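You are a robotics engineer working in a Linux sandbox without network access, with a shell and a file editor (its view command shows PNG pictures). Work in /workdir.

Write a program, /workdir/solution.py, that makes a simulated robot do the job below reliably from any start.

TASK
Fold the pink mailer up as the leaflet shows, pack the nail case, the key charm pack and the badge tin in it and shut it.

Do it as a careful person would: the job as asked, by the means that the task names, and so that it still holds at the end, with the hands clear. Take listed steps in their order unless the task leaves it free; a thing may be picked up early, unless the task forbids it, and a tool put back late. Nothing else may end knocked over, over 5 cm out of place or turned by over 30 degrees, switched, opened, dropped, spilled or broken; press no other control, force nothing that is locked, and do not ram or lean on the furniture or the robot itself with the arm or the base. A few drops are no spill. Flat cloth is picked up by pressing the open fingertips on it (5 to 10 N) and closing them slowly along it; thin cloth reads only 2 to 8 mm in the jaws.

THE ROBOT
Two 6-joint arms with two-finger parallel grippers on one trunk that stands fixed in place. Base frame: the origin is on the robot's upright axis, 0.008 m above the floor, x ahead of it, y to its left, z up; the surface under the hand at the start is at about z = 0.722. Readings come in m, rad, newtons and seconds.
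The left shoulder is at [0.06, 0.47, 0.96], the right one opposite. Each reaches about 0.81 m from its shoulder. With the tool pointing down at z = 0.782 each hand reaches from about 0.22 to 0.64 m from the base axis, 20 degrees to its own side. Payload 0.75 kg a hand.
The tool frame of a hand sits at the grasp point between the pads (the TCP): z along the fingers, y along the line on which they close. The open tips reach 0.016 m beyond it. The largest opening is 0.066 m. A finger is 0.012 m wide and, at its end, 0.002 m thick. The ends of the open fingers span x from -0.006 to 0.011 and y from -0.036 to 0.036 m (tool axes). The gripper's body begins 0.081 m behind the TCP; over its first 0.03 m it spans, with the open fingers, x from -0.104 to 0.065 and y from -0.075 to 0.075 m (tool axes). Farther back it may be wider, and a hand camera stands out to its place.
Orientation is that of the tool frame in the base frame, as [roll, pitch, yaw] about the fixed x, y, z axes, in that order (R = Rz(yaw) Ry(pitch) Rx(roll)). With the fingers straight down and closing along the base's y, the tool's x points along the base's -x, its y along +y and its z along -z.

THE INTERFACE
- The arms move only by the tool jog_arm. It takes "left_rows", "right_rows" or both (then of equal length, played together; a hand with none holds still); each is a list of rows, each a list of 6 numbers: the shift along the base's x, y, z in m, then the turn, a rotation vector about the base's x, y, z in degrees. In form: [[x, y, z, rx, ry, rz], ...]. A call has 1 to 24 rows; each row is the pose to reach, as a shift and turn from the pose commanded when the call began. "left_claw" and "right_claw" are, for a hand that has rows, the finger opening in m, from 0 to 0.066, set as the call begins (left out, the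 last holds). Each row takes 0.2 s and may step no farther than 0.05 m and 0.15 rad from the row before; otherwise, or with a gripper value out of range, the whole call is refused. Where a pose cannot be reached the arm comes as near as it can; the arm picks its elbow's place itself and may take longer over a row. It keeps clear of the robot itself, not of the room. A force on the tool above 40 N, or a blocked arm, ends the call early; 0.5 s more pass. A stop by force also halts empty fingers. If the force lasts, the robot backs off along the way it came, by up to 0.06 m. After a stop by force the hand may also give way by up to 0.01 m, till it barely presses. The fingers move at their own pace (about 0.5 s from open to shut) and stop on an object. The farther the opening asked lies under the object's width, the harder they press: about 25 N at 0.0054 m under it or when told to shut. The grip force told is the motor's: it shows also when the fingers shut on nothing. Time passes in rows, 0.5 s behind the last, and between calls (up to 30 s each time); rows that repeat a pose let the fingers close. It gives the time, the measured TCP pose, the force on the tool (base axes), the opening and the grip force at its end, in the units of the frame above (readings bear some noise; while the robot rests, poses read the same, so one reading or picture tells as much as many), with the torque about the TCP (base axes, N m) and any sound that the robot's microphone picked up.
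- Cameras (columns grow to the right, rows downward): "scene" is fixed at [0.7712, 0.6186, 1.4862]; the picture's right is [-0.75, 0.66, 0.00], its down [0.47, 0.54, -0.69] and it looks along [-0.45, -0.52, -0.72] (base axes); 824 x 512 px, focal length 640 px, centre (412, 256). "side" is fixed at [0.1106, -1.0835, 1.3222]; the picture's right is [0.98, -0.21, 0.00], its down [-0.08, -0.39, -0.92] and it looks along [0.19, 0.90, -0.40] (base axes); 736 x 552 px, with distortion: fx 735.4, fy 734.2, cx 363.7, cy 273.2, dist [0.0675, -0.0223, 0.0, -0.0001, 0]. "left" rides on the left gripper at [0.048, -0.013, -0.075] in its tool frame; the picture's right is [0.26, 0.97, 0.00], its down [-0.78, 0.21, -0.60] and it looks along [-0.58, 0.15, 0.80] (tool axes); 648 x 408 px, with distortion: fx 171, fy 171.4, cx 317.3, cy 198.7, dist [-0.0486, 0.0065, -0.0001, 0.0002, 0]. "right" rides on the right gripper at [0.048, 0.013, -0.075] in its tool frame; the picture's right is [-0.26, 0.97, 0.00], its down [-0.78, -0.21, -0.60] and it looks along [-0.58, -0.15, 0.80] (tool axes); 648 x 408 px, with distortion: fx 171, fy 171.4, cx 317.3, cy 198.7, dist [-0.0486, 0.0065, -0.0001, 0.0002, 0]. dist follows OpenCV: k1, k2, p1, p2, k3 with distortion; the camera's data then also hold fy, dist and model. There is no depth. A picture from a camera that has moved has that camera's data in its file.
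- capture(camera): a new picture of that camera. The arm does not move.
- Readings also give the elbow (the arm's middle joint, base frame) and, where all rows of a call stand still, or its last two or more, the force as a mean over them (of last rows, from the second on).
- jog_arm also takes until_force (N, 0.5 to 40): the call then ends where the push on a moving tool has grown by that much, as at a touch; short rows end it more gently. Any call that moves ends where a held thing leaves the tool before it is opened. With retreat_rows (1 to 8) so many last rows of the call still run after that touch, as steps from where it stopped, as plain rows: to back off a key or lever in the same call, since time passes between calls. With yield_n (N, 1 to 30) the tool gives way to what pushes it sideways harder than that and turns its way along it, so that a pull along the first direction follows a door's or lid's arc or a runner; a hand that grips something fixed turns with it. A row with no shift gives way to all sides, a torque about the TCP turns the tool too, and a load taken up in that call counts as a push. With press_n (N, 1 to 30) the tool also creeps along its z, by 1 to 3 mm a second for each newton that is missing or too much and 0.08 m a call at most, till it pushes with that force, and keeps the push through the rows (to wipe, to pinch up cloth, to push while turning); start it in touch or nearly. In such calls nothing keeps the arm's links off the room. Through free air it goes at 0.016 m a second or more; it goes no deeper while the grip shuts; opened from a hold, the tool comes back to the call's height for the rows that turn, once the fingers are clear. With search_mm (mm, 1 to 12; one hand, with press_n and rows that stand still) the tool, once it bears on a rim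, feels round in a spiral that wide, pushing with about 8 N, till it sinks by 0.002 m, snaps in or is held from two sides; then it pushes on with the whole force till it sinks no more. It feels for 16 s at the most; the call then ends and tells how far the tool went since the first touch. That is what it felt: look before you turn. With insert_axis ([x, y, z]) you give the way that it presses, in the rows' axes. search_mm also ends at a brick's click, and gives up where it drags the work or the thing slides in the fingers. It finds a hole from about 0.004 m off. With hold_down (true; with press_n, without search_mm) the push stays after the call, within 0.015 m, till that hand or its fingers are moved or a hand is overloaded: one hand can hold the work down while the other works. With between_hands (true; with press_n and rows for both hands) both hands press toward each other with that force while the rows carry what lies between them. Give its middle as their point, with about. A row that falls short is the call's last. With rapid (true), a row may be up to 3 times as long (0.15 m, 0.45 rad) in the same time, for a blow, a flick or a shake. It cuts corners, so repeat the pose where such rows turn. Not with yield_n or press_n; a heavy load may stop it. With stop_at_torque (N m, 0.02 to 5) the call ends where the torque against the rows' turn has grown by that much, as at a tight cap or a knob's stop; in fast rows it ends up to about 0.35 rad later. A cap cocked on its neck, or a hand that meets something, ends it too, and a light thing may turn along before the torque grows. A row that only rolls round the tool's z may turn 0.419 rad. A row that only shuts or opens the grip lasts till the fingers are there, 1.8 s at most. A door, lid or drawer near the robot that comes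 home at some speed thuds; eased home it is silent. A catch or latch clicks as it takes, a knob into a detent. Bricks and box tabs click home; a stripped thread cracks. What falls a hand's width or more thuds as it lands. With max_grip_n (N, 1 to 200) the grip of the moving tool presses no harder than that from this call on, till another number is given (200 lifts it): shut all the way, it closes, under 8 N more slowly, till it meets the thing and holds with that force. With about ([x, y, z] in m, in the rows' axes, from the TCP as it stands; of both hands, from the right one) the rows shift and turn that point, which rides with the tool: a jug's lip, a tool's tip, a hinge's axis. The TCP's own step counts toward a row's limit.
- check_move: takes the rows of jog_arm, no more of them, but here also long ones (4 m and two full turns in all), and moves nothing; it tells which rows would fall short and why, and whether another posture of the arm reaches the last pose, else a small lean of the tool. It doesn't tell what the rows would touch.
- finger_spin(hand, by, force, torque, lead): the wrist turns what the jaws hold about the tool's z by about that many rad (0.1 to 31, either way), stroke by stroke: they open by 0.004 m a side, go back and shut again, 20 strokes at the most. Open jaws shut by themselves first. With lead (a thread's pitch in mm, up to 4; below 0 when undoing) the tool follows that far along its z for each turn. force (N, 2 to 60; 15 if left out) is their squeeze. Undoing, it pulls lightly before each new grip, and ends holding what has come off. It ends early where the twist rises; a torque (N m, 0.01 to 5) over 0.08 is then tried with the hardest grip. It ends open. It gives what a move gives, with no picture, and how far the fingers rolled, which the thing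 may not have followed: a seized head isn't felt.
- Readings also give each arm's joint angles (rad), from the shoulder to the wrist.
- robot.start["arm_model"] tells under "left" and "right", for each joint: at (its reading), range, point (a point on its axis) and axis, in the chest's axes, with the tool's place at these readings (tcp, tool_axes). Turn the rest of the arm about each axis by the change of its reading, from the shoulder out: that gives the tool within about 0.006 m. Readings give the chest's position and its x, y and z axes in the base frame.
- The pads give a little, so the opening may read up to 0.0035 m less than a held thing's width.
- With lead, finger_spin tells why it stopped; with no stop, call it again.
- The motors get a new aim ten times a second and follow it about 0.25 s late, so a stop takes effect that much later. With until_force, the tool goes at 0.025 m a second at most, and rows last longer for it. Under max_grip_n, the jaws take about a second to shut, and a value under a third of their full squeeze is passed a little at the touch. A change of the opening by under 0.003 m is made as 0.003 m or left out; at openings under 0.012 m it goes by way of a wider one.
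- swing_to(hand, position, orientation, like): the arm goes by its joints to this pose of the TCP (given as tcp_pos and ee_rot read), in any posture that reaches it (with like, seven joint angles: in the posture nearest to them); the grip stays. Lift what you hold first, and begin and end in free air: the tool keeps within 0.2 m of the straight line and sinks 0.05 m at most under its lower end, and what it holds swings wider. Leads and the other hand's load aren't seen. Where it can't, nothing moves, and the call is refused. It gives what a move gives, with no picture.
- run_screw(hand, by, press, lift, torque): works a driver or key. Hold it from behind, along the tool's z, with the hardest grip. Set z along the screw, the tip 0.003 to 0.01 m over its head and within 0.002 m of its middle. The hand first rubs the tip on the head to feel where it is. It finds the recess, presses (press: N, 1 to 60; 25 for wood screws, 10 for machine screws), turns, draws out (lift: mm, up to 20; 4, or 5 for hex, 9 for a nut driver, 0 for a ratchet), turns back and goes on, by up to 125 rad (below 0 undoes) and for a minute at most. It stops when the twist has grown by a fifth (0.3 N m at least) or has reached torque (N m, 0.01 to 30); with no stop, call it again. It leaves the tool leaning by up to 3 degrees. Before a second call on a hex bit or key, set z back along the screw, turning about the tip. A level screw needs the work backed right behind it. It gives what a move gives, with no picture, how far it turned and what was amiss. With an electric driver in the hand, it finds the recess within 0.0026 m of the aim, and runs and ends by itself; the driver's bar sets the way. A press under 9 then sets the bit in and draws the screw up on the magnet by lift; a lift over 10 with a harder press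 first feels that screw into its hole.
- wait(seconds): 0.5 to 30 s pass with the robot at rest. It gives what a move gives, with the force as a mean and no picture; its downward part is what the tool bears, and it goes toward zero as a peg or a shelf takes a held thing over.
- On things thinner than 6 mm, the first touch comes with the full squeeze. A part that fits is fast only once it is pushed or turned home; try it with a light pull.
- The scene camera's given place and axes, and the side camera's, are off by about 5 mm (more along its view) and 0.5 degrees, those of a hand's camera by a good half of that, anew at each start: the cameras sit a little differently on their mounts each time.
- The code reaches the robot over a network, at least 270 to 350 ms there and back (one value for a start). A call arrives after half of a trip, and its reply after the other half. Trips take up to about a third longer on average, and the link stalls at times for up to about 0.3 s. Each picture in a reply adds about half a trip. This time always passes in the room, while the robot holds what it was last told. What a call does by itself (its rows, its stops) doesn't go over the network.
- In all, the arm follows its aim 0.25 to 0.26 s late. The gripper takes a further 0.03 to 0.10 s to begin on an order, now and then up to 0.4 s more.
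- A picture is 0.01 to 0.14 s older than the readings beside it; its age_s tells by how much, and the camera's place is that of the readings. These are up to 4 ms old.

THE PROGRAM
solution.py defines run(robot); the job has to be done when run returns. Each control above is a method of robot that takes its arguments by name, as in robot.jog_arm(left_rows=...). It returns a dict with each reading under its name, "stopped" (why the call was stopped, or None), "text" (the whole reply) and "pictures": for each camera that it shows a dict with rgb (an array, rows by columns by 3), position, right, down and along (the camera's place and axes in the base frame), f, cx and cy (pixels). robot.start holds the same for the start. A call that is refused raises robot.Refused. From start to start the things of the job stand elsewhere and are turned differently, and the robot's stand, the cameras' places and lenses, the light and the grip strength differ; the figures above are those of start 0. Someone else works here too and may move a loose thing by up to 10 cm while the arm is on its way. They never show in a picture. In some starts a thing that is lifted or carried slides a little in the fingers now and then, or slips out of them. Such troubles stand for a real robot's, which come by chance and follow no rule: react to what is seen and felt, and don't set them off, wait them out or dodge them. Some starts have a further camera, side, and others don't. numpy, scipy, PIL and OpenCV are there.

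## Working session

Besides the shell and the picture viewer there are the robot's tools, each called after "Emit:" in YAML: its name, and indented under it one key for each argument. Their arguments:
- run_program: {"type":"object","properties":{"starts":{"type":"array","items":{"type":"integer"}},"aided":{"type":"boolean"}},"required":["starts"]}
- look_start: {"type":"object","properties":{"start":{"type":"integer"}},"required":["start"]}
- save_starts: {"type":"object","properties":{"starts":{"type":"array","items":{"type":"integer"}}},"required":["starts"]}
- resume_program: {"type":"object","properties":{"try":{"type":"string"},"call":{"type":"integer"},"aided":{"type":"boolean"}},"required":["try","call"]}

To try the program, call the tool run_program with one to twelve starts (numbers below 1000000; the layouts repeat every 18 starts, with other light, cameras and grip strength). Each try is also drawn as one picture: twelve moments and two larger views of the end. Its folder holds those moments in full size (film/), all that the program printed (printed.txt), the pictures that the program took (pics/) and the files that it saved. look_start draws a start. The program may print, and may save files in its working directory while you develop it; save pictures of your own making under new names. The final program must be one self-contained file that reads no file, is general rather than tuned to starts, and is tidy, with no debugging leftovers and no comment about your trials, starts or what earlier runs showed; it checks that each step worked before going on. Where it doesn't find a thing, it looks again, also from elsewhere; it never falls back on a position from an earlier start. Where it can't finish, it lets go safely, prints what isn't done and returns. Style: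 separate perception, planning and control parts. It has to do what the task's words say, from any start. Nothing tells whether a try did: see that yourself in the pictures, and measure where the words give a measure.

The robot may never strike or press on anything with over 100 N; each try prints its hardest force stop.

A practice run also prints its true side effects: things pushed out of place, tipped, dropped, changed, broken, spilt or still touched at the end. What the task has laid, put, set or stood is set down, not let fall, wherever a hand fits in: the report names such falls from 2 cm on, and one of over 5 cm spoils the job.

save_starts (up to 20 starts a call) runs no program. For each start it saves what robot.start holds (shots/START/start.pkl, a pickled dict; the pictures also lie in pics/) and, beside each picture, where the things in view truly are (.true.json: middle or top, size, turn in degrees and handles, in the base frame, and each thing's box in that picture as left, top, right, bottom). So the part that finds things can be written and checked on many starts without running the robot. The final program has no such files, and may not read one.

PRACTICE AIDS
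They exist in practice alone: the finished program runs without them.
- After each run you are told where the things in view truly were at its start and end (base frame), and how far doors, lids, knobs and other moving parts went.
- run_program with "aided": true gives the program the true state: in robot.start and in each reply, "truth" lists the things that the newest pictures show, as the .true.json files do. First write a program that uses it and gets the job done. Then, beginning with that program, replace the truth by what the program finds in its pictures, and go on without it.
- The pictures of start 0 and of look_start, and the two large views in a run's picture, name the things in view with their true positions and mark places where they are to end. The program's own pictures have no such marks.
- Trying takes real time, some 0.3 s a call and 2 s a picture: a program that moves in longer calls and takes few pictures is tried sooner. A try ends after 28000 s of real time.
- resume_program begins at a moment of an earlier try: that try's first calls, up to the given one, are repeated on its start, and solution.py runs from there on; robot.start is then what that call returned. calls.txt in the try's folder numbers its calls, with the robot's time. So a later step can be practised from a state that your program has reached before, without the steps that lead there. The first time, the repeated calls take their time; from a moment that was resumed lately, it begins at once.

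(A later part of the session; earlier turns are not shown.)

```bash
cd /workdir && cat src/10_kin.py | head -60; sed -n '/^def flap_angle/,$p' src/40_vision.py
```

```text
"""Folds the pink mailer as its leaflet shows, packs the three things in it and shuts it.

The parts, in order: geometry and the mailer's model; perception; planning; control; the job.
"""

import collections
import contextlib
import copy
import itertools
import re

import cv2
import numpy as np
from scipy.optimize import least_squares
from scipy.spatial.transform import Rotation

# ----------------------------------------------------------------------------
# Geometry and arm kinematics
# ----------------------------------------------------------------------------

MM = 1e-3
HANDS = ("left", "right")
SIDE = {"left": 1, "right": -1}
U, V, UP = np.eye(3)
DOWN = np.diag([-1.0, 1.0, -1.0])
TIP = np.array([0.0033, 0, 0.016])
OPEN = 66
UPPER_ARM = (0.05955, 0.3)
FOREARM = 0.3
WRIST_TO_TCP = 0.1997
JOINT_LOW = np.array([-3.05, -1.81, 0.035, -3.05, -1.83, -3.05])
JOINT_HIGH = np.array([3.05, 1.221, 3.10, 3.05, 2.19, 3.05])
HAND_CORNERS = np.array([(x, y * s, z) for s in (1, -1) for x, y, z in (
    (25, 75, -81), (25, 75, -105), (-25, 75, -81), (-25, 75, -105), (65, 25, -72), (65, 25, -105),
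    (-104, 22, -98), (-114, 22, -120))]) * MM
PLATFORM_X, PLATFORM_Z = 0.179, 0.861


def sin(degrees):
    return np.sin(np.radians(degrees))


def cos(degrees):
    return np.cos(np.radians(degrees))


def rot(axis, angle):
    """Rotation matrix about the x (0), y (1) or z (2) axis; the angle is in rad."""
    c, s = np.cos(angle), np.sin(angle)
    if axis == 0:
        return np.array([[1, 0, 0], [0, c, -s], [0, s, c]])
    if axis == 1:
        return np.array([[c, 0, s], [0, 1, 0], [-s, 0, c]])
    return np.array([[c, -s, 0], [s, c, 0], [0, 0, 1]])


def rx(degrees):
    return rot(0, np.radians(degrees))


def flap_angle(view, frame, folds, name):
    """How far an upright ear or wing is folded in. It may stand against other card, so its pale top edge is sought."""
    outline = np.array(PANELS[name][3])
    outline = outline[np.argsort(-abs(outline[:, 0]))[:2 if "wing" in name else 3]]
    edge = np.vstack([np.linspace((*a, 0), (*b, 0), 12) for a, b in zip(outline, outline[1:])])

    def paleness(angle):
        r, t = panel_frames({**folds, name: angle})[name]
        along = frame.axes @ r @ (edge[-1] - edge[0])
        red = tint(profiles(view, frame.world(edge @ r.T + t), along, np.arange(-7, 7.01, 0.5))[1])[..., 0]
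        ridge = np.minimum(red[:, :-12], red[:, 12:]) - red[:, 6:-6]
        return np.clip(np.nan_to_num(ridge), 0, 0.15).mean(0).max()

    score, angle = max((paleness(angle), angle) for angle in range(-10, 111, 3))
    return angle if score > 0.035 else folds[name]


def in_work_area(points):
    return (abs(points[..., 0] - 0.45) < 0.32) & (abs(points[..., 1]) < 0.68)


def table_tint(view, height):
    """The tint of the table as this camera renders it."""
    pixels = np.mgrid[2:view.rgb.shape[1]:4, 2:view.rgb.shape[0]:4].reshape(2, -1).T
    colour = view.smooth[pixels[:, 1], pixels[:, 0]][in_work_area(view.on_plane(pixels, height))]
    tints = tint(colour[(colour.max(1) > 70) & (colour.max(1) < 245)])
    tints = tints[tints[:, 0] < np.percentile(tints[:, 0], 10) + 0.12]
    return np.median(tints, axis=0)


def bare_table(view):
    """1 for the pixels that show the table."""
    off = tint(view.smooth) - view.table
    return np.float32((abs(off[..., 0]) < 0.17) & (abs(off[..., 1]) < 0.22) & (view.smooth.max(2) > 60))


def free_radius(view, middle, ignored, radius):
    """A function that tells how far the bare table reaches round a place, in mm; one round patch counts as bare."""
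    half, cell = 70, 4
    bare = np.nan_to_num(view.from_above(bare_table(view), middle, half, cell))

    def cell_of(place):
        return np.int32(np.round((place - middle)[:2] / MM / cell)) + half

    cv2.circle(bare, cell_of(ignored)[::-1].tolist(), int(radius / cell), 1, -1)
    room = cv2.distanceTransform(np.uint8(cv2.medianBlur(bare, 5) > 0.5), cv2.DIST_L2, 3) * cell
    return lambda place: room[tuple(cell_of(place))]


def find_blank(views, height):
    """Roughly where the flat blank lies, from all these views together: (score, frame)."""
    middle, half, cell = np.array([0.4, 0, height]), 140, 5
    plan = 0
    for view in views:
        off = tint(view.smooth) - view.pink
        card = (abs(off[..., 0]) < 0.2) & (abs(off[..., 1]) < 0.16) & (view.smooth.max(2) > 60)
        plan = plan + np.nan_to_num(view.from_above(card - bare_table(view), middle, half, cell))
    plan = np.clip(plan, -1.5, 1.5)
    blank = np.float32(PANEL_MAP.T[::cell, ::cell] < 255)
    reach = MAP_MIDDLE // cell

    def fit(heading):
        body = cv2.warpAffine(blank, cv2.getRotationMatrix2D((reach, reach), heading, 1), blank.shape)
        kernel = 1.6 * body - 0.6 * cv2.dilate(body, np.ones((9, 9)))
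        _, score, _, (y, x) = cv2.minMaxLoc(cv2.matchTemplate(plan, kernel / body.sum(), cv2.TM_CCORR))
        return score, Frame(middle + np.array([x + reach - half, y + reach - half, 0]) * cell * MM, heading)

    return max(map(fit, range(-180, 180, 3)), key=lambda found: found[0])


def card_tint(view, frame):
    """The tint of the flat blank as this camera renders it."""
    cells = np.argwhere(cv2.erode(np.uint8(PANEL_MAP.T < 255), np.ones((31, 31))))[::40] - MAP_MIDDLE
    colour = sample_image(view.smooth, view.project(frame.world(np.c_[cells, np.full(len(cells), CARD)]))[None])[0]
    tints = tint(colour[(colour.max(1) > 70) & (colour.max(1) < 250)])
    tints = tints[np.linalg.norm(tints - view.pink, axis=1) < 0.2]
    return np.median(tints, axis=0) if len(tints) > 100 else view.pink


def ramp(values, none, full):
    return np.clip((values - none) / (full - none), 0, 1)


def likeness(colour, table, name):
    """How much each pixel looks like a thing, from 0 to 1, given the table's tint."""
    red, blue = np.moveaxis(tint(colour) - table, -1, 0)
    if name == "nail case":
        like = ramp(red, -0.06, -0.3) * ramp(blue, -0.3, -0.1)
    elif name == "key charm pack":
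        like = ramp(blue, -0.2, -0.65) * ramp(red + 0.45 * blue, 0.25, 0.1)
    else:
        like = ramp(blue - 0.35 * red, 0.1, 0.36) * ramp(red, 0.02, 0.15)
    return np.float32(like * ramp(colour.max(-1), 25, 50))


def thing_outline(name, heading):
    length, width, _ = THINGS[name]
    if length == width:
        return np.c_[cos(np.arange(0, 360, 10)), sin(np.arange(0, 360, 10))] * width / 2
    return np.array([(1, 1), (-1, 1), (-1, -1), (1, -1)]) * (length / 2, width / 2) @ rz(heading)[:2, :2].T


def match_thing(view, like, name, middle):
    """The best fit of a thing's outline with its top near this point: (score, frame at the middle of its foot)."""
    height, half, play = THINGS[name][2], 75, 36
    plan = np.nan_to_num(view.from_above(like, middle, half + play))
    eye = (view.place - middle) / MM

    def fit(heading):
        top = thing_outline(name, heading)
        hull = cv2.convexHull(np.int32((np.r_[top, top + (eye[:2] - top) * height / (eye[2] + height)] + half) * 16))
        body = cv2.fillConvexPoly(np.zeros((2 * half + 1,) * 2, np.float32), hull, 1, shift=4).T
        edge = body - cv2.GaussianBlur(body, (0, 0), 3.5)
        kernel = edge / np.maximum(edge, 0).sum() + 0.2 * body / body.sum()
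        _, score, _, (y, x) = cv2.minMaxLoc(cv2.matchTemplate(plan, kernel, cv2.TM_CCORR))
        return score, Frame(middle + np.array([x - play, y - play, -height]) * MM, heading)

    if THINGS[name][0] == THINGS[name][1]:
        return fit(0)
    rough = max(range(0, 180, 6), key=lambda heading: fit(heading)[0])
    return max(map(fit, range(rough - 3, rough + 4)), key=lambda found: found[0])


def find_thing(view, name, floor):
    """Where a thing lies that has its foot at this height: (score, frame)."""
    length, width, height = THINGS[name]
    like = likeness(view.smooth, view.table, name)
    blobs = cv2.morphologyEx(np.uint8(like > 0.6), cv2.MORPH_CLOSE, np.ones((5, 5)))
    spots = []
    for rim in cv2.findContours(blobs, cv2.RETR_EXTERNAL, cv2.CHAIN_APPROX_SIMPLE)[0]:
        hull = view.on_plane(cv2.convexHull(rim)[:, 0], floor + height * MM)
        share = cv2.contourArea(np.float32(hull[:, :2] / MM)) / (length * width)
        if 0.06 < share < 3 and in_work_area(hull.mean(0)):
            spots.append((abs(np.log(share)), *(hull.max(0) + hull.min(0)) / 2))
    fits = [match_thing(view, like, name, np.array(spot[1:])) for spot in sorted(spots)[:4]]
    return max(fits, key=lambda found: found[0], default=(0, None))


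def over_base(frame, thing):
    return bool(np.all(abs(frame.local(thing.origin)[:2]) < (BASE_U, BASE_V + 4)))


def covers_rim(view, frame, name):
    """Whether a thing hides a stretch of a side wall's rim from a camera above the tray."""
    rims = [(u, s * (BASE_V - 4), WALL + CARD) for s in (1, -1) for u in range(-55, 56)]
    colour = sample_image(view.smooth, view.project(frame.world(rims))[None])
    return np.sum(likeness(colour, view.table, name) > 0.6) >= 3


def things_in_tray(view, frame, below):
    """name -> frame, within the tray's frame, of the things that lie in it: on its base, on each other or on a rim.

    below tells for each thing at which v others were packed before it.
    """
    def fit(name, raised):
        score, thing = find_thing(view, name, frame.origin[2] + (CARD + raised) * MM)
        apart = min((abs(frame.local(thing.origin)[1] - v) for v in below[name] if thing), default=99)
        likely = np.interp(apart, (24, 42), (18, 0))
        return score * np.interp(abs(raised - likely), (0, 9, 18), (1, 0.8, 0.7)), thing

    found = {}
    for name in THINGS:
        score, thing = fit(name, WALL) if covers_rim(view, frame, name) else (0, None)
        if score < 0.22 or abs(abs(frame.local(thing.origin)[1]) - 88) > 14:
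            score, thing = max((fit(name, raised) for raised in (0, 9, 18)), key=lambda one: one[0])
        if score > 0.16 and over_base(frame, thing):
            found[name] = Frame(frame.local(thing.origin) * MM, thing.heading - frame.heading)
    return found
```

```bash
cd /workdir && cp solution.py dev/final_053.py
```

```text
(no output)
```

Emit:
run_program:
  starts: [138,139,140,141,142,143,144,145,146,147,148,149]

```text
start 138: the program ran to its end; ended at 1162 s after 547 calls; force stops 0; side effects: none; picture: runs/053_start138/film.png
truly, at the start (base frame, m): pink mailer middle [0.333, 0.034, 0.722], turned -72.0 degrees; nail case middle [0.549, -0.139, 0.729], turned 53.0 degrees; pink mailer inside top [0.337, 0.035, 0.723], turned -72.0 degrees; key charm pack middle [0.295, -0.417, 0.729], turned -121.0 degrees; badge tin middle [0.397, 0.34, 0.729], turned 124.0 degrees; pink mailer left outer wall middle [0.293, 0.158, 0.722], turned to -0.0 degrees (shut 90.0, open 0.0); pink mailer back wall middle [0.419, 0.062, 0.722], turned to -0.0 degrees (shut 90.0, open 0.0); pink mailer left back ear middle [0.38, 0.177, 0.722], turned to 0.0 degrees (shut 90.0, open 0.0); pink mailer right front ear middle [0.285, -0.109, 0.722], turned to -0.0 degrees (shut 90.0, open 0.0); pink mailer right wall top middle [0.383, -0.123, 0.722], turned to 0.0 degrees (shut 90.0, open 0.0); pink mailer right inner wall middle [0.394, -0.155, 0.722], turned to 0.0 degrees (shut 90.0, open 0.0); pink mailer right outer wall middle [0.373, -0.09, 0.722], turned to -0.0 degrees (shut 90.0, open 0.0); pink mailer left wall top middle [0.282, 0.191, 0.722], turned to 0.0 degrees (shut 90.0, open 0.0); pink mailer front wall middle [0.247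, 0.006, 0.722], turned to 0.0 degrees (shut 90.0, open 0.0); pink mailer left front ear middle [0.211, 0.122, 0.722], turned to -0.0 degrees (shut 90.0, open 0.0); pink mailer left inner wall middle [0.271, 0.223, 0.722], turned to 0.0 degrees (shut 90.0, open 0.0)
truly, at the end (base frame, m): pink mailer middle [0.38, 0.064, 0.722], turned -90.0 degrees; nail case middle [0.378, 0.008, 0.732], turned 0.0 degrees; pink mailer inside top [0.384, 0.064, 0.723], turned -90.0 degrees; key charm pack middle [0.384, 0.119, 0.732], turned 91.0 degrees; badge tin middle [0.38, 0.061, 0.732], turned 93.0 degrees; pink mailer right wall top middle [0.381, -0.032, 0.785], turned to 87.2 degrees (shut 90.0, open 0.0); pink mailer left wall top middle [0.379, 0.159, 0.785], turned to 83.6 degrees (shut 90.0, open 0.0); pink mailer right lid wing middle [0.381, -0.024, 0.759], turned to 89.1 degrees (shut 90.0, open 0.0); pink mailer right outer wall middle [0.381, -0.035, 0.753], turned to 89.6 degrees (shut 90.0, open 0.0); pink mailer right front ear middle [0.347, -0.032, 0.752], turned to 89.5 degrees (shut 90.0, open 0.0); pink mailer left lid wing middle [0.38, 0.151, 0.759], turned to 89.1 degrees (shut 90.0, open 0.0); pink mailer left outer wall middle [0.379, 0.162, 0.753], turned to 89.6 degrees (shut 90.0, open 0.0); pink mailer right inner wall middle [0.38, -0.028, 0.754], turned to 92.1 degrees (shut 90.0, open 0.0); pink mailer left front ear middle [0.346, 0.158, 0.752], turned to 89.5 degrees (shut 90.0, open 0.0); pink mailer left inner wall middle [0.379, 0.155, 0.754], turned to 95.7 degrees (shut 90.0, open 0.0); pink mailer right back ear middle [0.413, -0.031, 0.751], turned to 89.5 degrees (shut 90.0, open 0.0)
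truly, parts that move: pink mailer left outer wall turns from 90 (shut) to 0 (open) degrees: -0 at the start, -0.4 to 90.4 on the way, 89.6 at the end; pink mailer back wall turns from 90 (shut) to 0 (open) degrees: -0 at the start, -0 to 91.2 on the way, 91.2 at the end; pink mailer left back ear turns from 90 (shut) to 0 (open) degrees: 0 at the start, -31.1 to 164.1 on the way, 89.5 at the end; pink mailer right front ear turns from 90 (shut) to 0 (open) degrees: -0 at the start, -6.7 to 171 on the way, 89.5 at the end; pink mailer right wall top turns from 90 (shut) to 0 (open) degrees: 0 at the start, -2.9 to 93.1 on the way, 87.2 at the end; pink mailer right inner wall turns from 90 (shut) to 0 (open) degrees: 0 at the start, 0 to 110.3 on the way, 92.1 at the end; pink mailer right outer wall turns from 90 (shut) to 0 (open) degrees: -0 at the start, -2.4 to 90.4 on the way, 89.6 at the end; pink mailer left wall top turns from 90 (shut) to 0 (open) degrees: 0 at the start, -3.2 to 99.4 on the way, 83.6 at the end
The mailer is folded, packed and shut.

start 139: the program ran to its end; ended at 1232 s after 568 calls; force stops 0; side effects: none; picture: runs/053_start139/film.png
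truly, at the start (base frame, m): pink mailer middle [0.331, -0.068, 0.732], turned -117.0 degrees; nail case middle [0.297, -0.449, 0.739], turned 121.0 degrees; pink mailer inside top [0.334, -0.07, 0.734], turned -117.0 degrees; key charm pack middle [0.424, -0.359, 0.74], turned 98.0 degrees; badge tin middle [0.342, 0.228, 0.74], turned 27.0 degrees; pink mailer left outer wall middle [0.39, 0.048, 0.732], turned to -0.0 degrees (shut 90.0, open 0.0); pink mailer left wall top middle [0.406, 0.079, 0.732], turned to 0.0 degrees (shut 90.0, open 0.0); pink mailer left front ear middle [0.307, 0.081, 0.732], turned to -0.0 degrees (shut 90.0, open 0.0); pink mailer right back ear middle [0.355, -0.216, 0.732], turned to 0.0 degrees (shut 90.0, open 0.0); pink mailer right lid wing middle [0.441, -0.248, 0.732], turned to 0.0 degrees (shut 90.0, open 0.0); pink mailer left back ear middle [0.466, -0.001, 0.732], turned to 0.0 degrees (shut 90.0, open 0.0); pink mailer front wall middle [0.251, -0.027, 0.732], turned to 0.0 degrees (shut 90.0, open 0.0); pink mailer left inner wall middle [0.422, 0.109, 0.732], turned to 0.0 degrees (shut 90.0, open 0.0); pink mailer right inner wall middle [0.24, -0.245, 0.732], turned to 0.0 degrees (shut 90.0, open 0.0); pink mailer back wall middle [0.412, -0.109, 0.732], turned to -0.0 degrees (shut 90.0, open 0.0); pink mailer right wall top middle [0.256, -0.214, 0.732], turned to 0.0 degrees (shut 90.0, open 0.0)
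truly, at the end (base frame, m): pink mailer middle [0.385, 0.057, 0.732], turned -91.0 degrees; nail case middle [0.384, 0.001, 0.742], turned -180.0 degrees; pink mailer inside top [0.389, 0.057, 0.734], turned -91.0 degrees; key charm pack middle [0.39, 0.111, 0.743], turned -91.0 degrees; badge tin middle [0.389, 0.052, 0.743], turned -2.0 degrees; pink mailer right wall top middle [0.384, -0.038, 0.795], turned to 86.9 degrees (shut 90.0, open 0.0); pink mailer left wall top middle [0.387, 0.152, 0.796], turned to 81.7 degrees (shut 90.0, open 0.0); pink mailer right lid wing middle [0.384, -0.03, 0.77], turned to 89.4 degrees (shut 90.0, open 0.0); pink mailer left lid wing middle [0.388, 0.144, 0.77], turned to 89.1 degrees (shut 90.0, open 0.0); pink mailer right outer wall middle [0.384, -0.042, 0.764], turned to 89.6 degrees (shut 90.0, open 0.0); pink mailer left outer wall middle [0.387, 0.155, 0.764], turned to 89.6 degrees (shut 90.0, open 0.0); pink mailer right front ear middle [0.351, -0.038, 0.763], turned to 89.5 degrees (shut 90.0, open 0.0); pink mailer left front ear middle [0.354, 0.153, 0.763], turned to 89.5 degrees (shut 90.0, open 0.0); pink mailer left inner wall middle [0.387, 0.148, 0.765], turned to 97.5 degrees (shut 90.0, open 0.0); pink mailer right inner wall middle [0.384, -0.035, 0.765], turned to 92.4 degrees (shut 90.0, open 0.0); pink mailer left back ear middle [0.419, 0.151, 0.762], turned to 89.5 degrees (shut 90.0, open 0.0)
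truly, parts that move: pink mailer left outer wall turns from 90 (shut) to 0 (open) degrees: -0 at the start, -0.2 to 90.4 on the way, 89.6 at the end; pink mailer left wall top turns from 90 (shut) to 0 (open) degrees: 0 at the start, -3.5 to 99.4 on the way, 81.7 at the end; pink mailer left front ear turns from 90 (shut) to 0 (open) degrees: -0 at the start, -6.2 to 170 on the way, 89.5 at the end; pink mailer right back ear turns from 90 (shut) to 0 (open) degrees: 0 at the start, -27.8 to 166.4 on the way, 89.5 at the end; pink mailer right lid wing turns from 90 (shut) to 0 (open) degrees: 0 at the start, 0 to 172 on the way, 89.4 at the end; pink mailer left back ear turns from 90 (shut) to 0 (open) degrees: 0 at the start, -32 to 172 on the way, 89.5 at the end; pink mailer front wall turns from 90 (shut) to 0 (open) degrees: 0 at the start, 0 to 139.5 on the way, 89.2 at the end; pink mailer left inner wall turns from 90 (shut) to 0 (open) degrees: 0 at the start, 0 to 107.8 on the way, 97.5 at the end
The mailer is folded, packed and shut.

start 140: the program ran to its end; ended at 1249 s after 596 calls; force stops 0; side effects: none; picture: runs/053_start140/film.png
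truly, at the start (base frame, m): pink mailer middle [0.346, -0.045, 0.724], turned -13.0 degrees; nail case middle [0.399, -0.251, 0.731], turned -29.0 degrees; pink mailer inside top [0.347, -0.041, 0.725], turned -13.0 degrees; key charm pack middle [0.304, -0.315, 0.731], turned -142.0 degrees; badge tin middle [0.372, 0.321, 0.731], turned -134.0 degrees; pink mailer back wall middle [0.366, 0.043, 0.724], turned to -0.0 degrees (shut 90.0, open 0.0); pink mailer lid middle [0.386, 0.13, 0.724], turned to -0.0 degrees (shut 90.0, open 0.0); pink mailer left back ear middle [0.247, 0.069, 0.724], turned to 0.0 degrees (shut 90.0, open 0.0); pink mailer left lid wing middle [0.278, 0.155, 0.724], turned to 0.0 degrees (shut 90.0, open 0.0); pink mailer right back ear middle [0.484, 0.015, 0.724], turned to 0.0 degrees (shut 90.0, open 0.0); pink mailer right lid wing middle [0.494, 0.106, 0.724], turned to 0.0 degrees (shut 90.0, open 0.0); pink mailer tuck flap middle [0.405, 0.213, 0.724], turned to -0.0 degrees (shut 90.0, open 0.0); pink mailer left outer wall middle [0.219, -0.016, 0.724], turned to -0.0 degrees (shut 90.0, open 0.0); pink mailer right front ear middle [0.444, -0.159, 0.724], turned to -0.0 degrees (shut 90.0, open 0.0); pink mailer left wall top middle [0.185, -0.008, 0.724], turned to -0.0 degrees (shut 90.0, open 0.0); pink mailer right outer wall middle [0.472, -0.074, 0.724], turned to -0.0 degrees (shut 90.0, open 0.0)
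truly, at the end (base frame, m): pink mailer middle [0.382, 0.062, 0.724], turned -90.0 degrees; nail case middle [0.383, 0.006, 0.734], turned 2.0 degrees; pink mailer inside top [0.386, 0.062, 0.725], turned -90.0 degrees; key charm pack middle [0.383, 0.12, 0.734], turned -90.0 degrees; badge tin middle [0.384, 0.061, 0.734], turned -178.0 degrees; pink mailer right wall top middle [0.383, -0.033, 0.787], turned to 85.5 degrees (shut 90.0, open 0.0); pink mailer left wall top middle [0.382, 0.157, 0.787], turned to 81.2 degrees (shut 90.0, open 0.0); pink mailer right lid wing middle [0.383, -0.025, 0.761], turned to 89.1 degrees (shut 90.0, open 0.0); pink mailer right outer wall middle [0.383, -0.037, 0.755], turned to 89.6 degrees (shut 90.0, open 0.0); pink mailer right front ear middle [0.35, -0.033, 0.754], turned to 89.5 degrees (shut 90.0, open 0.0); pink mailer left lid wing middle [0.382, 0.149, 0.761], turned to 89.1 degrees (shut 90.0, open 0.0); pink mailer left outer wall middle [0.382, 0.16, 0.755], turned to 89.6 degrees (shut 90.0, open 0.0); pink mailer right inner wall middle [0.383, -0.03, 0.756], turned to 93.9 degrees (shut 90.0, open 0.0); pink mailer left front ear middle [0.348, 0.157, 0.754], turned to 89.5 degrees (shut 90.0, open 0.0); pink mailer left inner wall middle [0.382, 0.153, 0.757], turned to 98.1 degrees (shut 90.0, open 0.0); pink mailer right back ear middle [0.415, -0.033, 0.753], turned to 89.5 degrees (shut 90.0, open 0.0)
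truly, parts that move: pink mailer back wall turns from 90 (shut) to 0 (open) degrees: -0 at the start, -0 to 91.2 on the way, 91.1 at the end; pink mailer lid turns from 90 (shut) to 0 (open) degrees: -0 at the start, -2 to 91.1 on the way, 91.1 at the end; pink mailer left back ear turns from 90 (shut) to 0 (open) degrees: 0 at the start, -31.9 to 167.1 on the way, 89.5 at the end; pink mailer left lid wing turns from 90 (shut) to 0 (open) degrees: 0 at the start, 0 to 162.8 on the way, 89.1 at the end; pink mailer right back ear turns from 90 (shut) to 0 (open) degrees: 0 at the start, -27.6 to 162.4 on the way, 89.5 at the end; pink mailer right lid wing turns from 90 (shut) to 0 (open) degrees: 0 at the start, 0 to 164.5 on the way, 89.1 at the end; pink mailer tuck flap turns from 90 (shut) to 0 (open) degrees: -0 at the start, -0 to 123.8 on the way, 88.5 at the end; pink mailer left outer wall turns from 90 (shut) to 0 (open) degrees: -0 at the start, -0.1 to 90.4 on the way, 89.6 at the end
The mailer is folded, packed and shut.

start 141: the program ran to its end; ended at 1241 s after 576 calls; force stops 0; side effects: none; picture: runs/053_start141/film.png
truly, at the start (base frame, m): pink mailer middle [0.375, -0.093, 0.731], turned -125.0 degrees; nail case middle [0.401, -0.353, 0.738], turned 131.0 degrees; pink mailer inside top [0.378, -0.096, 0.733], turned -125.0 degrees; key charm pack middle [0.426, -0.466, 0.739], turned 29.0 degrees; badge tin middle [0.381, 0.19, 0.739], turned 117.0 degrees; pink mailer left front ear middle [0.372, 0.057, 0.731], turned to -0.0 degrees (shut 90.0, open 0.0); pink mailer front wall middle [0.301, -0.041, 0.731], turned to 0.0 degrees (shut 90.0, open 0.0); pink mailer left outer wall middle [0.45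, 0.013, 0.731], turned to -0.0 degrees (shut 90.0, open 0.0); pink mailer left wall top middle [0.47, 0.042, 0.731], turned to 0.0 degrees (shut 90.0, open 0.0); pink mailer right back ear middle [0.378, -0.244, 0.731], turned to 0.0 degrees (shut 90.0, open 0.0); pink mailer right lid wing middle [0.459, -0.287, 0.731], turned to 0.0 degrees (shut 90.0, open 0.0); pink mailer left inner wall middle [0.489, 0.07, 0.731], turned to 0.0 degrees (shut 90.0, open 0.0); pink mailer right inner wall middle [0.26, -0.256, 0.731], turned to 0.0 degrees (shut 90.0, open 0.0); pink mailer right wall top middle [0.28, -0.228, 0.731], turned to 0.0 degrees (shut 90.0, open 0.0); pink mailer right outer wall middle [0.3, -0.2, 0.731], turned to -0.0 degrees (shut 90.0, open 0.0); pink mailer left back ear middle [0.518, -0.046, 0.731], turned to 0.0 degrees (shut 90.0, open 0.0)
truly, at the end (base frame, m): pink mailer middle [0.387, 0.059, 0.731], turned -91.0 degrees; nail case middle [0.385, 0.007, 0.741], turned -180.0 degrees; pink mailer inside top [0.391, 0.059, 0.733], turned -91.0 degrees; key charm pack middle [0.39, 0.113, 0.742], turned 90.0 degrees; badge tin middle [0.389, 0.057, 0.742], turned 100.0 degrees; pink mailer left wall top middle [0.389, 0.154, 0.795], turned to 81.8 degrees (shut 90.0, open 0.0); pink mailer right wall top middle [0.386, -0.036, 0.795], turned to 80.7 degrees (shut 90.0, open 0.0); pink mailer left lid wing middle [0.389, 0.147, 0.769], turned to 89.1 degrees (shut 90.0, open 0.0); pink mailer left outer wall middle [0.389, 0.158, 0.763], turned to 89.6 degrees (shut 90.0, open 0.0); pink mailer right lid wing middle [0.387, -0.028, 0.769], turned to 89.1 degrees (shut 90.0, open 0.0); pink mailer right outer wall middle [0.386, -0.039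, 0.763], turned to 89.6 degrees (shut 90.0, open 0.0); pink mailer left front ear middle [0.356, 0.155, 0.762], turned to 89.5 degrees (shut 90.0, open 0.0); pink mailer right front ear middle [0.353, -0.035, 0.762], turned to 89.5 degrees (shut 90.0, open 0.0); pink mailer left inner wall middle [0.389, 0.151, 0.764], turned to 97.5 degrees (shut 90.0, open 0.0); pink mailer right inner wall middle [0.386, -0.032, 0.765], turned to 98.5 degrees (shut 90.0, open 0.0); pink mailer left back ear middle [0.421, 0.154, 0.761], turned to 89.5 degrees (shut 90.0, open 0.0)
truly, parts that move: pink mailer left front ear turns from 90 (shut) to 0 (open) degrees: -0 at the start, -6.9 to 169.6 on the way, 89.5 at the end; pink mailer front wall turns from 90 (shut) to 0 (open) degrees: 0 at the start, 0 to 140.1 on the way, 89.2 at the end; pink mailer left outer wall turns from 90 (shut) to 0 (open) degrees: -0 at the start, -0.1 to 90.4 on the way, 89.6 at the end; pink mailer left wall top turns from 90 (shut) to 0 (open) degrees: 0 at the start, -3.5 to 99.3 on the way, 81.8 at the end; pink mailer right back ear turns from 90 (shut) to 0 (open) degrees: 0 at the start, -30 to 165 on the way, 89.5 at the end; pink mailer right lid wing turns from 90 (shut) to 0 (open) degrees: 0 at the start, 0 to 164.7 on the way, 89.1 at the end; pink mailer left inner wall turns from 90 (shut) to 0 (open) degrees: 0 at the start, 0 to 107.4 on the way, 97.5 at the end; pink mailer right inner wall turns from 90 (shut) to 0 (open) degrees: 0 at the start, 0 to 111.6 on the way, 98.5 at the end
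Could not make room for it: stopped in row 10 (left hand): the held thing left the tool; the commanded pose is now the measured one.
The mailer is folded, packed and shut.

start 142: the program ran to its end; ended at 1264 s after 608 calls; force stops 0; side effects: none; picture: runs/053_start142/film.png
truly, at the start (base frame, m): pink mailer middle [0.391, -0.03, 0.739], turned -27.0 degrees; nail case middle [0.416, -0.273, 0.746], turned -177.0 degrees; pink mailer inside top [0.393, -0.026, 0.74], turned -27.0 degrees; key charm pack middle [0.337, -0.367, 0.746], turned 0.0 degrees; badge tin middle [0.333, 0.456, 0.746], turned 32.0 degrees; pink mailer left lid wing middle [0.374, 0.181, 0.739], turned to 0.0 degrees (shut 90.0, open 0.0); pink mailer lid middle [0.472, 0.131, 0.739], turned to -0.0 degrees (shut 90.0, open 0.0); pink mailer back wall middle [0.432, 0.051, 0.739], turned to -0.0 degrees (shut 90.0, open 0.0); pink mailer left back ear middle [0.323, 0.105, 0.739], turned to 0.0 degrees (shut 90.0, open 0.0); pink mailer tuck flap middle [0.511, 0.207, 0.739], turned to -0.0 degrees (shut 90.0, open 0.0); pink mailer left outer wall middle [0.275, 0.029, 0.739], turned to -0.0 degrees (shut 90.0, open 0.0); pink mailer left wall top middle [0.244, 0.045, 0.739], turned to 0.0 degrees (shut 90.0, open 0.0); pink mailer right lid wing middle [0.571, 0.082, 0.739], turned to 0.0 degrees (shut 90.0, open 0.0); pink mailer right back ear middle [0.54, -0.005, 0.739], turned to 0.0 degrees (shut 90.0, open 0.0); pink mailer left inner wall middle [0.214, 0.06, 0.739], turned to 0.0 degrees (shut 90.0, open 0.0); pink mailer right outer wall middle [0.507, -0.088, 0.739], turned to -0.0 degrees (shut 90.0, open 0.0)
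truly, at the end (base frame, m): pink mailer middle [0.384, 0.06, 0.739], turned -91.0 degrees; nail case middle [0.384, 0.004, 0.749], turned 179.0 degrees; pink mailer inside top [0.388, 0.06, 0.74], turned -91.0 degrees; key charm pack middle [0.387, 0.116, 0.749], turned -90.0 degrees; badge tin middle [0.389, 0.057, 0.75], turned -45.0 degrees; pink mailer right wall top middle [0.383, -0.035, 0.802], turned to 83.0 degrees (shut 90.0, open 0.0); pink mailer left wall top middle [0.385, 0.155, 0.802], turned to 85.7 degrees (shut 90.0, open 0.0); pink mailer right lid wing middle [0.383, -0.027, 0.776], turned to 89.1 degrees (shut 90.0, open 0.0); pink mailer right outer wall middle [0.383, -0.038, 0.771], turned to 89.6 degrees (shut 90.0, open 0.0); pink mailer right front ear middle [0.349, -0.035, 0.77], turned to 89.5 degrees (shut 90.0, open 0.0); pink mailer left outer wall middle [0.385, 0.159, 0.771], turned to 89.6 degrees (shut 90.0, open 0.0); pink mailer left lid wing middle [0.385, 0.146, 0.776], turned to 92.3 degrees (shut 90.0, open 0.0); pink mailer right inner wall middle [0.383, -0.031, 0.772], turned to 96.3 degrees (shut 90.0, open 0.0); pink mailer left front ear middle [0.352, 0.156, 0.77], turned to 89.5 degrees (shut 90.0, open 0.0); pink mailer left inner wall middle [0.385, 0.152, 0.772], turned to 93.7 degrees (shut 90.0, open 0.0); pink mailer right back ear middle [0.415, -0.035, 0.769], turned to 89.5 degrees (shut 90.0, open 0.0)
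truly, parts that move: pink mailer left lid wing turns from 90 (shut) to 0 (open) degrees: 0 at the start, 0 to 166.1 on the way, 92.3 at the end; pink mailer lid turns from 90 (shut) to 0 (open) degrees: -0 at the start, -2.7 to 91.1 on the way, 91.1 at the end; pink mailer back wall turns from 90 (shut) to 0 (open) degrees: -0 at the start, -0 to 91.2 on the way, 91.1 at the end; pink mailer left back ear turns from 90 (shut) to 0 (open) degrees: 0 at the start, -31.8 to 165.1 on the way, 89.5 at the end; pink mailer tuck flap turns from 90 (shut) to 0 (open) degrees: -0 at the start, -0 to 122.6 on the way, 88.5 at the end; pink mailer left outer wall turns from 90 (shut) to 0 (open) degrees: -0 at the start, -0.3 to 90.4 on the way, 89.6 at the end; pink mailer left wall top turns from 90 (shut) to 0 (open) degrees: 0 at the start, -3.1 to 99.1 on the way, 85.7 at the end; pink mailer right lid wing turns from 90 (shut) to 0 (open) degrees: 0 at the start, 0 to 154.2 on the way, 89.1 at the end
Could not pack the badge tin: stopped in row 7 (left hand): the held thing left the tool; the commanded pose is now the measured one.
The mailer is folded, packed and shut.

start 143: the program ran to its end; ended at 1220 s after 567 calls; force stops 0; side effects: none; picture: runs/053_start143/film.png
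truly, at the start (base frame, m): pink mailer middle [0.44, 0.213, 0.723], turned -9.0 degrees; nail case middle [0.418, -0.116, 0.73], turned -161.0 degrees; pink mailer inside top [0.44, 0.217, 0.724], turned -9.0 degrees; key charm pack middle [0.448, -0.317, 0.73], turned 21.0 degrees; badge tin middle [0.26, 0.428, 0.73], turned -37.0 degrees; pink mailer left front ear middle [0.306, 0.144, 0.723], turned to -0.0 degrees (shut 90.0, open 0.0); pink mailer front wall middle [0.425, 0.123, 0.723], turned to 0.0 degrees (shut 90.0, open 0.0); pink mailer left outer wall middle [0.311, 0.233, 0.723], turned to -0.0 degrees (shut 90.0, open 0.0); pink mailer back wall middle [0.454, 0.302, 0.723], turned to -0.0 degrees (shut 90.0, open 0.0); pink mailer left wall top middle [0.277, 0.239, 0.723], turned to 0.0 degrees (shut 90.0, open 0.0); pink mailer left back ear middle [0.334, 0.32, 0.723], turned to 0.0 degrees (shut 90.0, open 0.0); pink mailer left inner wall middle [0.243, 0.244, 0.723], turned to 0.0 degrees (shut 90.0, open 0.0); pink mailer lid middle [0.468, 0.39, 0.723], turned to -0.0 degrees (shut 90.0, open 0.0); pink mailer left lid wing middle [0.359, 0.408, 0.723], turned to 0.0 degrees (shut 90.0, open 0.0); pink mailer right front ear middle [0.545, 0.105, 0.723], turned to -0.0 degrees (shut 90.0, open 0.0); pink mailer right back ear middle [0.573, 0.281, 0.723], turned to 0.0 degrees (shut 90.0, open 0.0)
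truly, at the end (base frame, m): pink mailer middle [0.382, 0.065, 0.723], turned -91.0 degrees; nail case middle [0.382, 0.008, 0.733], turned 179.0 degrees; pink mailer inside top [0.386, 0.065, 0.724], turned -91.0 degrees; key charm pack middle [0.383, 0.118, 0.733], turned 89.0 degrees; badge tin middle [0.384, 0.061, 0.733], turned -128.0 degrees; pink mailer right wall top middle [0.381, -0.03, 0.786], turned to 81.2 degrees (shut 90.0, open 0.0); pink mailer left wall top middle [0.383, 0.16, 0.786], turned to 83.3 degrees (shut 90.0, open 0.0); pink mailer right lid wing middle [0.382, -0.023, 0.76], turned to 89.1 degrees (shut 90.0, open 0.0); pink mailer right outer wall middle [0.381, -0.034, 0.754], turned to 89.6 degrees (shut 90.0, open 0.0); pink mailer right front ear middle [0.348, -0.03, 0.753], turned to 89.5 degrees (shut 90.0, open 0.0); pink mailer left lid wing middle [0.384, 0.152, 0.76], turned to 89.1 degrees (shut 90.0, open 0.0); pink mailer left outer wall middle [0.383, 0.163, 0.754], turned to 89.6 degrees (shut 90.0, open 0.0); pink mailer left front ear middle [0.35, 0.16, 0.753], turned to 89.5 degrees (shut 90.0, open 0.0); pink mailer right inner wall middle [0.381, -0.027, 0.756], turned to 98.1 degrees (shut 90.0, open 0.0); pink mailer left inner wall middle [0.383, 0.156, 0.756], turned to 96.1 degrees (shut 90.0, open 0.0); pink mailer right back ear middle [0.413, -0.031, 0.752], turned to 89.5 degrees (shut 90.0, open 0.0)
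truly, parts that move: pink mailer left front ear turns from 90 (shut) to 0 (open) degrees: -0 at the start, -6.4 to 169.4 on the way, 89.5 at the end; pink mailer front wall turns from 90 (shut) to 0 (open) degrees: 0 at the start, 0 to 139.7 on the way, 89.2 at the end; pink mailer left outer wall turns from 90 (shut) to 0 (open) degrees: -0 at the start, -0 to 90.4 on the way, 89.6 at the end; pink mailer back wall turns from 90 (shut) to 0 (open) degrees: -0 at the start, -0 to 91.2 on the way, 91.1 at the end; pink mailer left wall top turns from 90 (shut) to 0 (open) degrees: 0 at the start, -3.1 to 99.4 on the way, 83.3 at the end; pink mailer left back ear turns from 90 (shut) to 0 (open) degrees: 0 at the start, -33.5 to 166.9 on the way, 89.5 at the end; pink mailer left inner wall turns from 90 (shut) to 0 (open) degrees: 0 at the start, 0 to 108 on the way, 96.1 at the end; pink mailer lid turns from 90 (shut) to 0 (open) degrees: -0 at the start, -0.7 to 91.1 on the way, 91.1 at the end
The mailer is folded, packed and shut.

start 144: the program ran to its end; ended at 1172 s after 574 calls; force stops 0; side effects: none; picture: runs/053_start144/film.png
truly, at the start (base frame, m): pink mailer middle [0.271, 0.04, 0.74], turned -63.0 degrees; nail case middle [0.503, -0.114, 0.747], turned -155.0 degrees; pink mailer inside top [0.275, 0.042, 0.742], turned -63.0 degrees; key charm pack middle [0.49, -0.238, 0.748], turned 40.0 degrees; badge tin middle [0.25, 0.39, 0.748], turned -46.0 degrees; pink mailer right wall top middle [0.346, -0.107, 0.74], turned to 0.0 degrees (shut 90.0, open 0.0); pink mailer right outer wall middle [0.33, -0.076, 0.74], turned to -0.0 degrees (shut 90.0, open 0.0); pink mailer right inner wall middle [0.362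, -0.137, 0.74], turned to 0.0 degrees (shut 90.0, open 0.0); pink mailer right back ear middle [0.406, -0.027, 0.74], turned to 0.0 degrees (shut 90.0, open 0.0); pink mailer right front ear middle [0.247, -0.109, 0.74], turned to -0.0 degrees (shut 90.0, open 0.0); pink mailer back wall middle [0.352, 0.081, 0.74], turned to -0.0 degrees (shut 90.0, open 0.0); pink mailer front wall middle [0.191, -0.001, 0.74], turned to 0.0 degrees (shut 90.0, open 0.0); pink mailer right lid wing middle [0.482, 0.024, 0.74], turned to 0.0 degrees (shut 90.0, open 0.0); pink mailer lid middle [0.431, 0.122, 0.74], turned to -0.0 degrees (shut 90.0, open 0.0); pink mailer left outer wall middle [0.212, 0.156, 0.74], turned to -0.0 degrees (shut 90.0, open 0.0); pink mailer left back ear middle [0.295, 0.188, 0.74], turned to 0.0 degrees (shut 90.0, open 0.0)
truly, at the end (base frame, m): pink mailer middle [0.388, 0.06, 0.74], turned -91.0 degrees; nail case middle [0.387, 0.005, 0.75], turned 180.0 degrees; pink mailer inside top [0.392, 0.06, 0.742], turned -91.0 degrees; key charm pack middle [0.389, 0.112, 0.751], turned 89.0 degrees; badge tin middle [0.389, 0.056, 0.751], turned -167.0 degrees; pink mailer right wall top middle [0.386, -0.036, 0.803], turned to 91.5 degrees (shut 90.0, open 0.0); pink mailer left wall top middle [0.39, 0.155, 0.804], turned to 81.8 degrees (shut 90.0, open 0.0); pink mailer right lid wing middle [0.387, -0.028, 0.778], turned to 89.0 degrees (shut 90.0, open 0.0); pink mailer right outer wall middle [0.386, -0.039, 0.772], turned to 89.6 degrees (shut 90.0, open 0.0); pink mailer right front ear middle [0.353, -0.035, 0.771], turned to 89.5 degrees (shut 90.0, open 0.0); pink mailer left lid wing middle [0.391, 0.147, 0.778], turned to 89.1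 degrees (shut 90.0, open 0.0); pink mailer right inner wall middle [0.386, -0.032, 0.772], turned to 87.9 degrees (shut 90.0, open 0.0); pink mailer left outer wall middle [0.39, 0.158, 0.772], turned to 89.6 degrees (shut 90.0, open 0.0); pink mailer left front ear middle [0.357, 0.155, 0.771], turned to 89.5 degrees (shut 90.0, open 0.0); pink mailer left inner wall middle [0.39, 0.151, 0.773], turned to 97.5 degrees (shut 90.0, open 0.0); pink mailer right back ear middle [0.418, -0.036, 0.77], turned to 89.5 degrees (shut 90.0, open 0.0)
truly, parts that move: pink mailer right wall top turns from 90 (shut) to 0 (open) degrees: 0 at the start, -3.7 to 98.6 on the way, 91.5 at the end; pink mailer right outer wall turns from 90 (shut) to 0 (open) degrees: -0 at the start, -5.6 to 90.4 on the way, 89.6 at the end; pink mailer right inner wall turns from 90 (shut) to 0 (open) degrees: 0 at the start, 0 to 110.7 on the way, 87.9 at the end; pink mailer right back ear turns from 90 (shut) to 0 (open) degrees: 0 at the start, -29.5 to 163.1 on the way, 89.5 at the end; pink mailer right front ear turns from 90 (shut) to 0 (open) degrees: -0 at the start, -5.9 to 169.7 on the way, 89.5 at the end; pink mailer back wall turns from 90 (shut) to 0 (open) degrees: -0 at the start, -0 to 91.2 on the way, 91.2 at the end; pink mailer front wall turns from 90 (shut) to 0 (open) degrees: 0 at the start, 0 to 139.1 on the way, 89.2 at the end; pink mailer right lid wing turns from 90 (shut) to 0 (open) degrees: 0 at the start, 0 to 165.6 on the way, 89 at the end
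The mailer is folded, packed and shut.

start 145: the program ran to its end; ended at 1161 s after 564 calls; force stops 0; side effects: none; picture: runs/053_start145/film.png
truly, at the start (base frame, m): pink mailer middle [0.32, 0.046, 0.727], turned -107.0 degrees; nail case middle [0.422, -0.291, 0.734], turned -39.0 degrees; pink mailer inside top [0.324, 0.045, 0.728], turned -107.0 degrees; key charm pack middle [0.282, -0.378, 0.734], turned -167.0 degrees; badge tin middle [0.506, 0.289, 0.734], turned 174.0 degrees; pink mailer left outer wall middle [0.358, 0.171, 0.727], turned to -0.0 degrees (shut 90.0, open 0.0); pink mailer back wall middle [0.407, 0.02, 0.727], turned to -0.0 degrees (shut 90.0, open 0.0); pink mailer front wall middle [0.234, 0.073, 0.727], turned to 0.0 degrees (shut 90.0, open 0.0); pink mailer left back ear middle [0.441, 0.136, 0.727], turned to 0.0 degrees (shut 90.0, open 0.0); pink mailer left wall top middle [0.368, 0.204, 0.727], turned to 0.0 degrees (shut 90.0, open 0.0); pink mailer left front ear middle [0.27, 0.188, 0.727], turned to -0.0 degrees (shut 90.0, open 0.0); pink mailer right inner wall middle [0.261, -0.144, 0.727], turned to 0.0 degrees (shut 90.0, open 0.0); pink mailer right wall top middle [0.271, -0.111, 0.727], turned to 0.0 degrees (shut 90.0, open 0.0); pink mailer left inner wall middle [0.378, 0.237, 0.727], turned to 0.0 degrees (shut 90.0, open 0.0); pink mailer right back ear middle [0.37, -0.096, 0.727], turned to 0.0 degrees (shut 90.0, open 0.0); pink mailer right outer wall middle [0.282, -0.078, 0.727], turned to -0.0 degrees (shut 90.0, open 0.0)
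truly, at the end (base frame, m): pink mailer middle [0.383, 0.065, 0.727], turned -90.0 degrees; nail case middle [0.382, 0.008, 0.737], turned 0.0 degrees; pink mailer inside top [0.387, 0.065, 0.728], turned -90.0 degrees; key charm pack middle [0.385, 0.119, 0.737], turned -91.0 degrees; badge tin middle [0.383, 0.063, 0.737], turned 174.0 degrees; pink mailer right wall top middle [0.382, -0.031, 0.79], turned to 85.7 degrees (shut 90.0, open 0.0); pink mailer left wall top middle [0.383, 0.16, 0.79], turned to 82.4 degrees (shut 90.0, open 0.0); pink mailer right lid wing middle [0.383, -0.023, 0.764], turned to 88.9 degrees (shut 90.0, open 0.0); pink mailer right outer wall middle [0.382, -0.034, 0.758], turned to 89.6 degrees (shut 90.0, open 0.0); pink mailer right front ear middle [0.349, -0.03, 0.757], turned to 89.5 degrees (shut 90.0, open 0.0); pink mailer right inner wall middle [0.382, -0.027, 0.759], turned to 93.8 degrees (shut 90.0, open 0.0); pink mailer left lid wing middle [0.384, 0.152, 0.764], turned to 89.1 degrees (shut 90.0, open 0.0); pink mailer left outer wall middle [0.383, 0.163, 0.758], turned to 89.6 degrees (shut 90.0, open 0.0); pink mailer left front ear middle [0.35, 0.16, 0.757], turned to 89.5 degrees (shut 90.0, open 0.0); pink mailer left inner wall middle [0.383, 0.156, 0.76], turned to 96.9 degrees (shut 90.0, open 0.0); pink mailer right back ear middle [0.415, -0.031, 0.756], turned to 89.5 degrees (shut 90.0, open 0.0)
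truly, parts that move: pink mailer left outer wall turns from 90 (shut) to 0 (open) degrees: -0 at the start, -0.1 to 90.4 on the way, 89.6 at the end; pink mailer back wall turns from 90 (shut) to 0 (open) degrees: -0 at the start, -0 to 91.2 on the way, 91.1 at the end; pink mailer front wall turns from 90 (shut) to 0 (open) degrees: 0 at the start, 0 to 139.6 on the way, 89.2 at the end; pink mailer left back ear turns from 90 (shut) to 0 (open) degrees: 0 at the start, -34.1 to 166.7 on the way, 89.5 at the end; pink mailer left wall top turns from 90 (shut) to 0 (open) degrees: 0 at the start, -3.6 to 99.5 on the way, 82.4 at the end; pink mailer left front ear turns from 90 (shut) to 0 (open) degrees: -0 at the start, -6.4 to 169.9 on the way, 89.5 at the end; pink mailer right inner wall turns from 90 (shut) to 0 (open) degrees: 0 at the start, 0 to 111.4 on the way, 93.8 at the end; pink mailer right wall top turns from 90 (shut) to 0 (open) degrees: 0 at the start, -3.8 to 95.6 on the way, 85.7 at the end
The mailer is folded, packed and shut.

start 146: the program ran to its end; ended at 1247 s after 596 calls; force stops 0; side effects: none; picture: runs/053_start146/film.png
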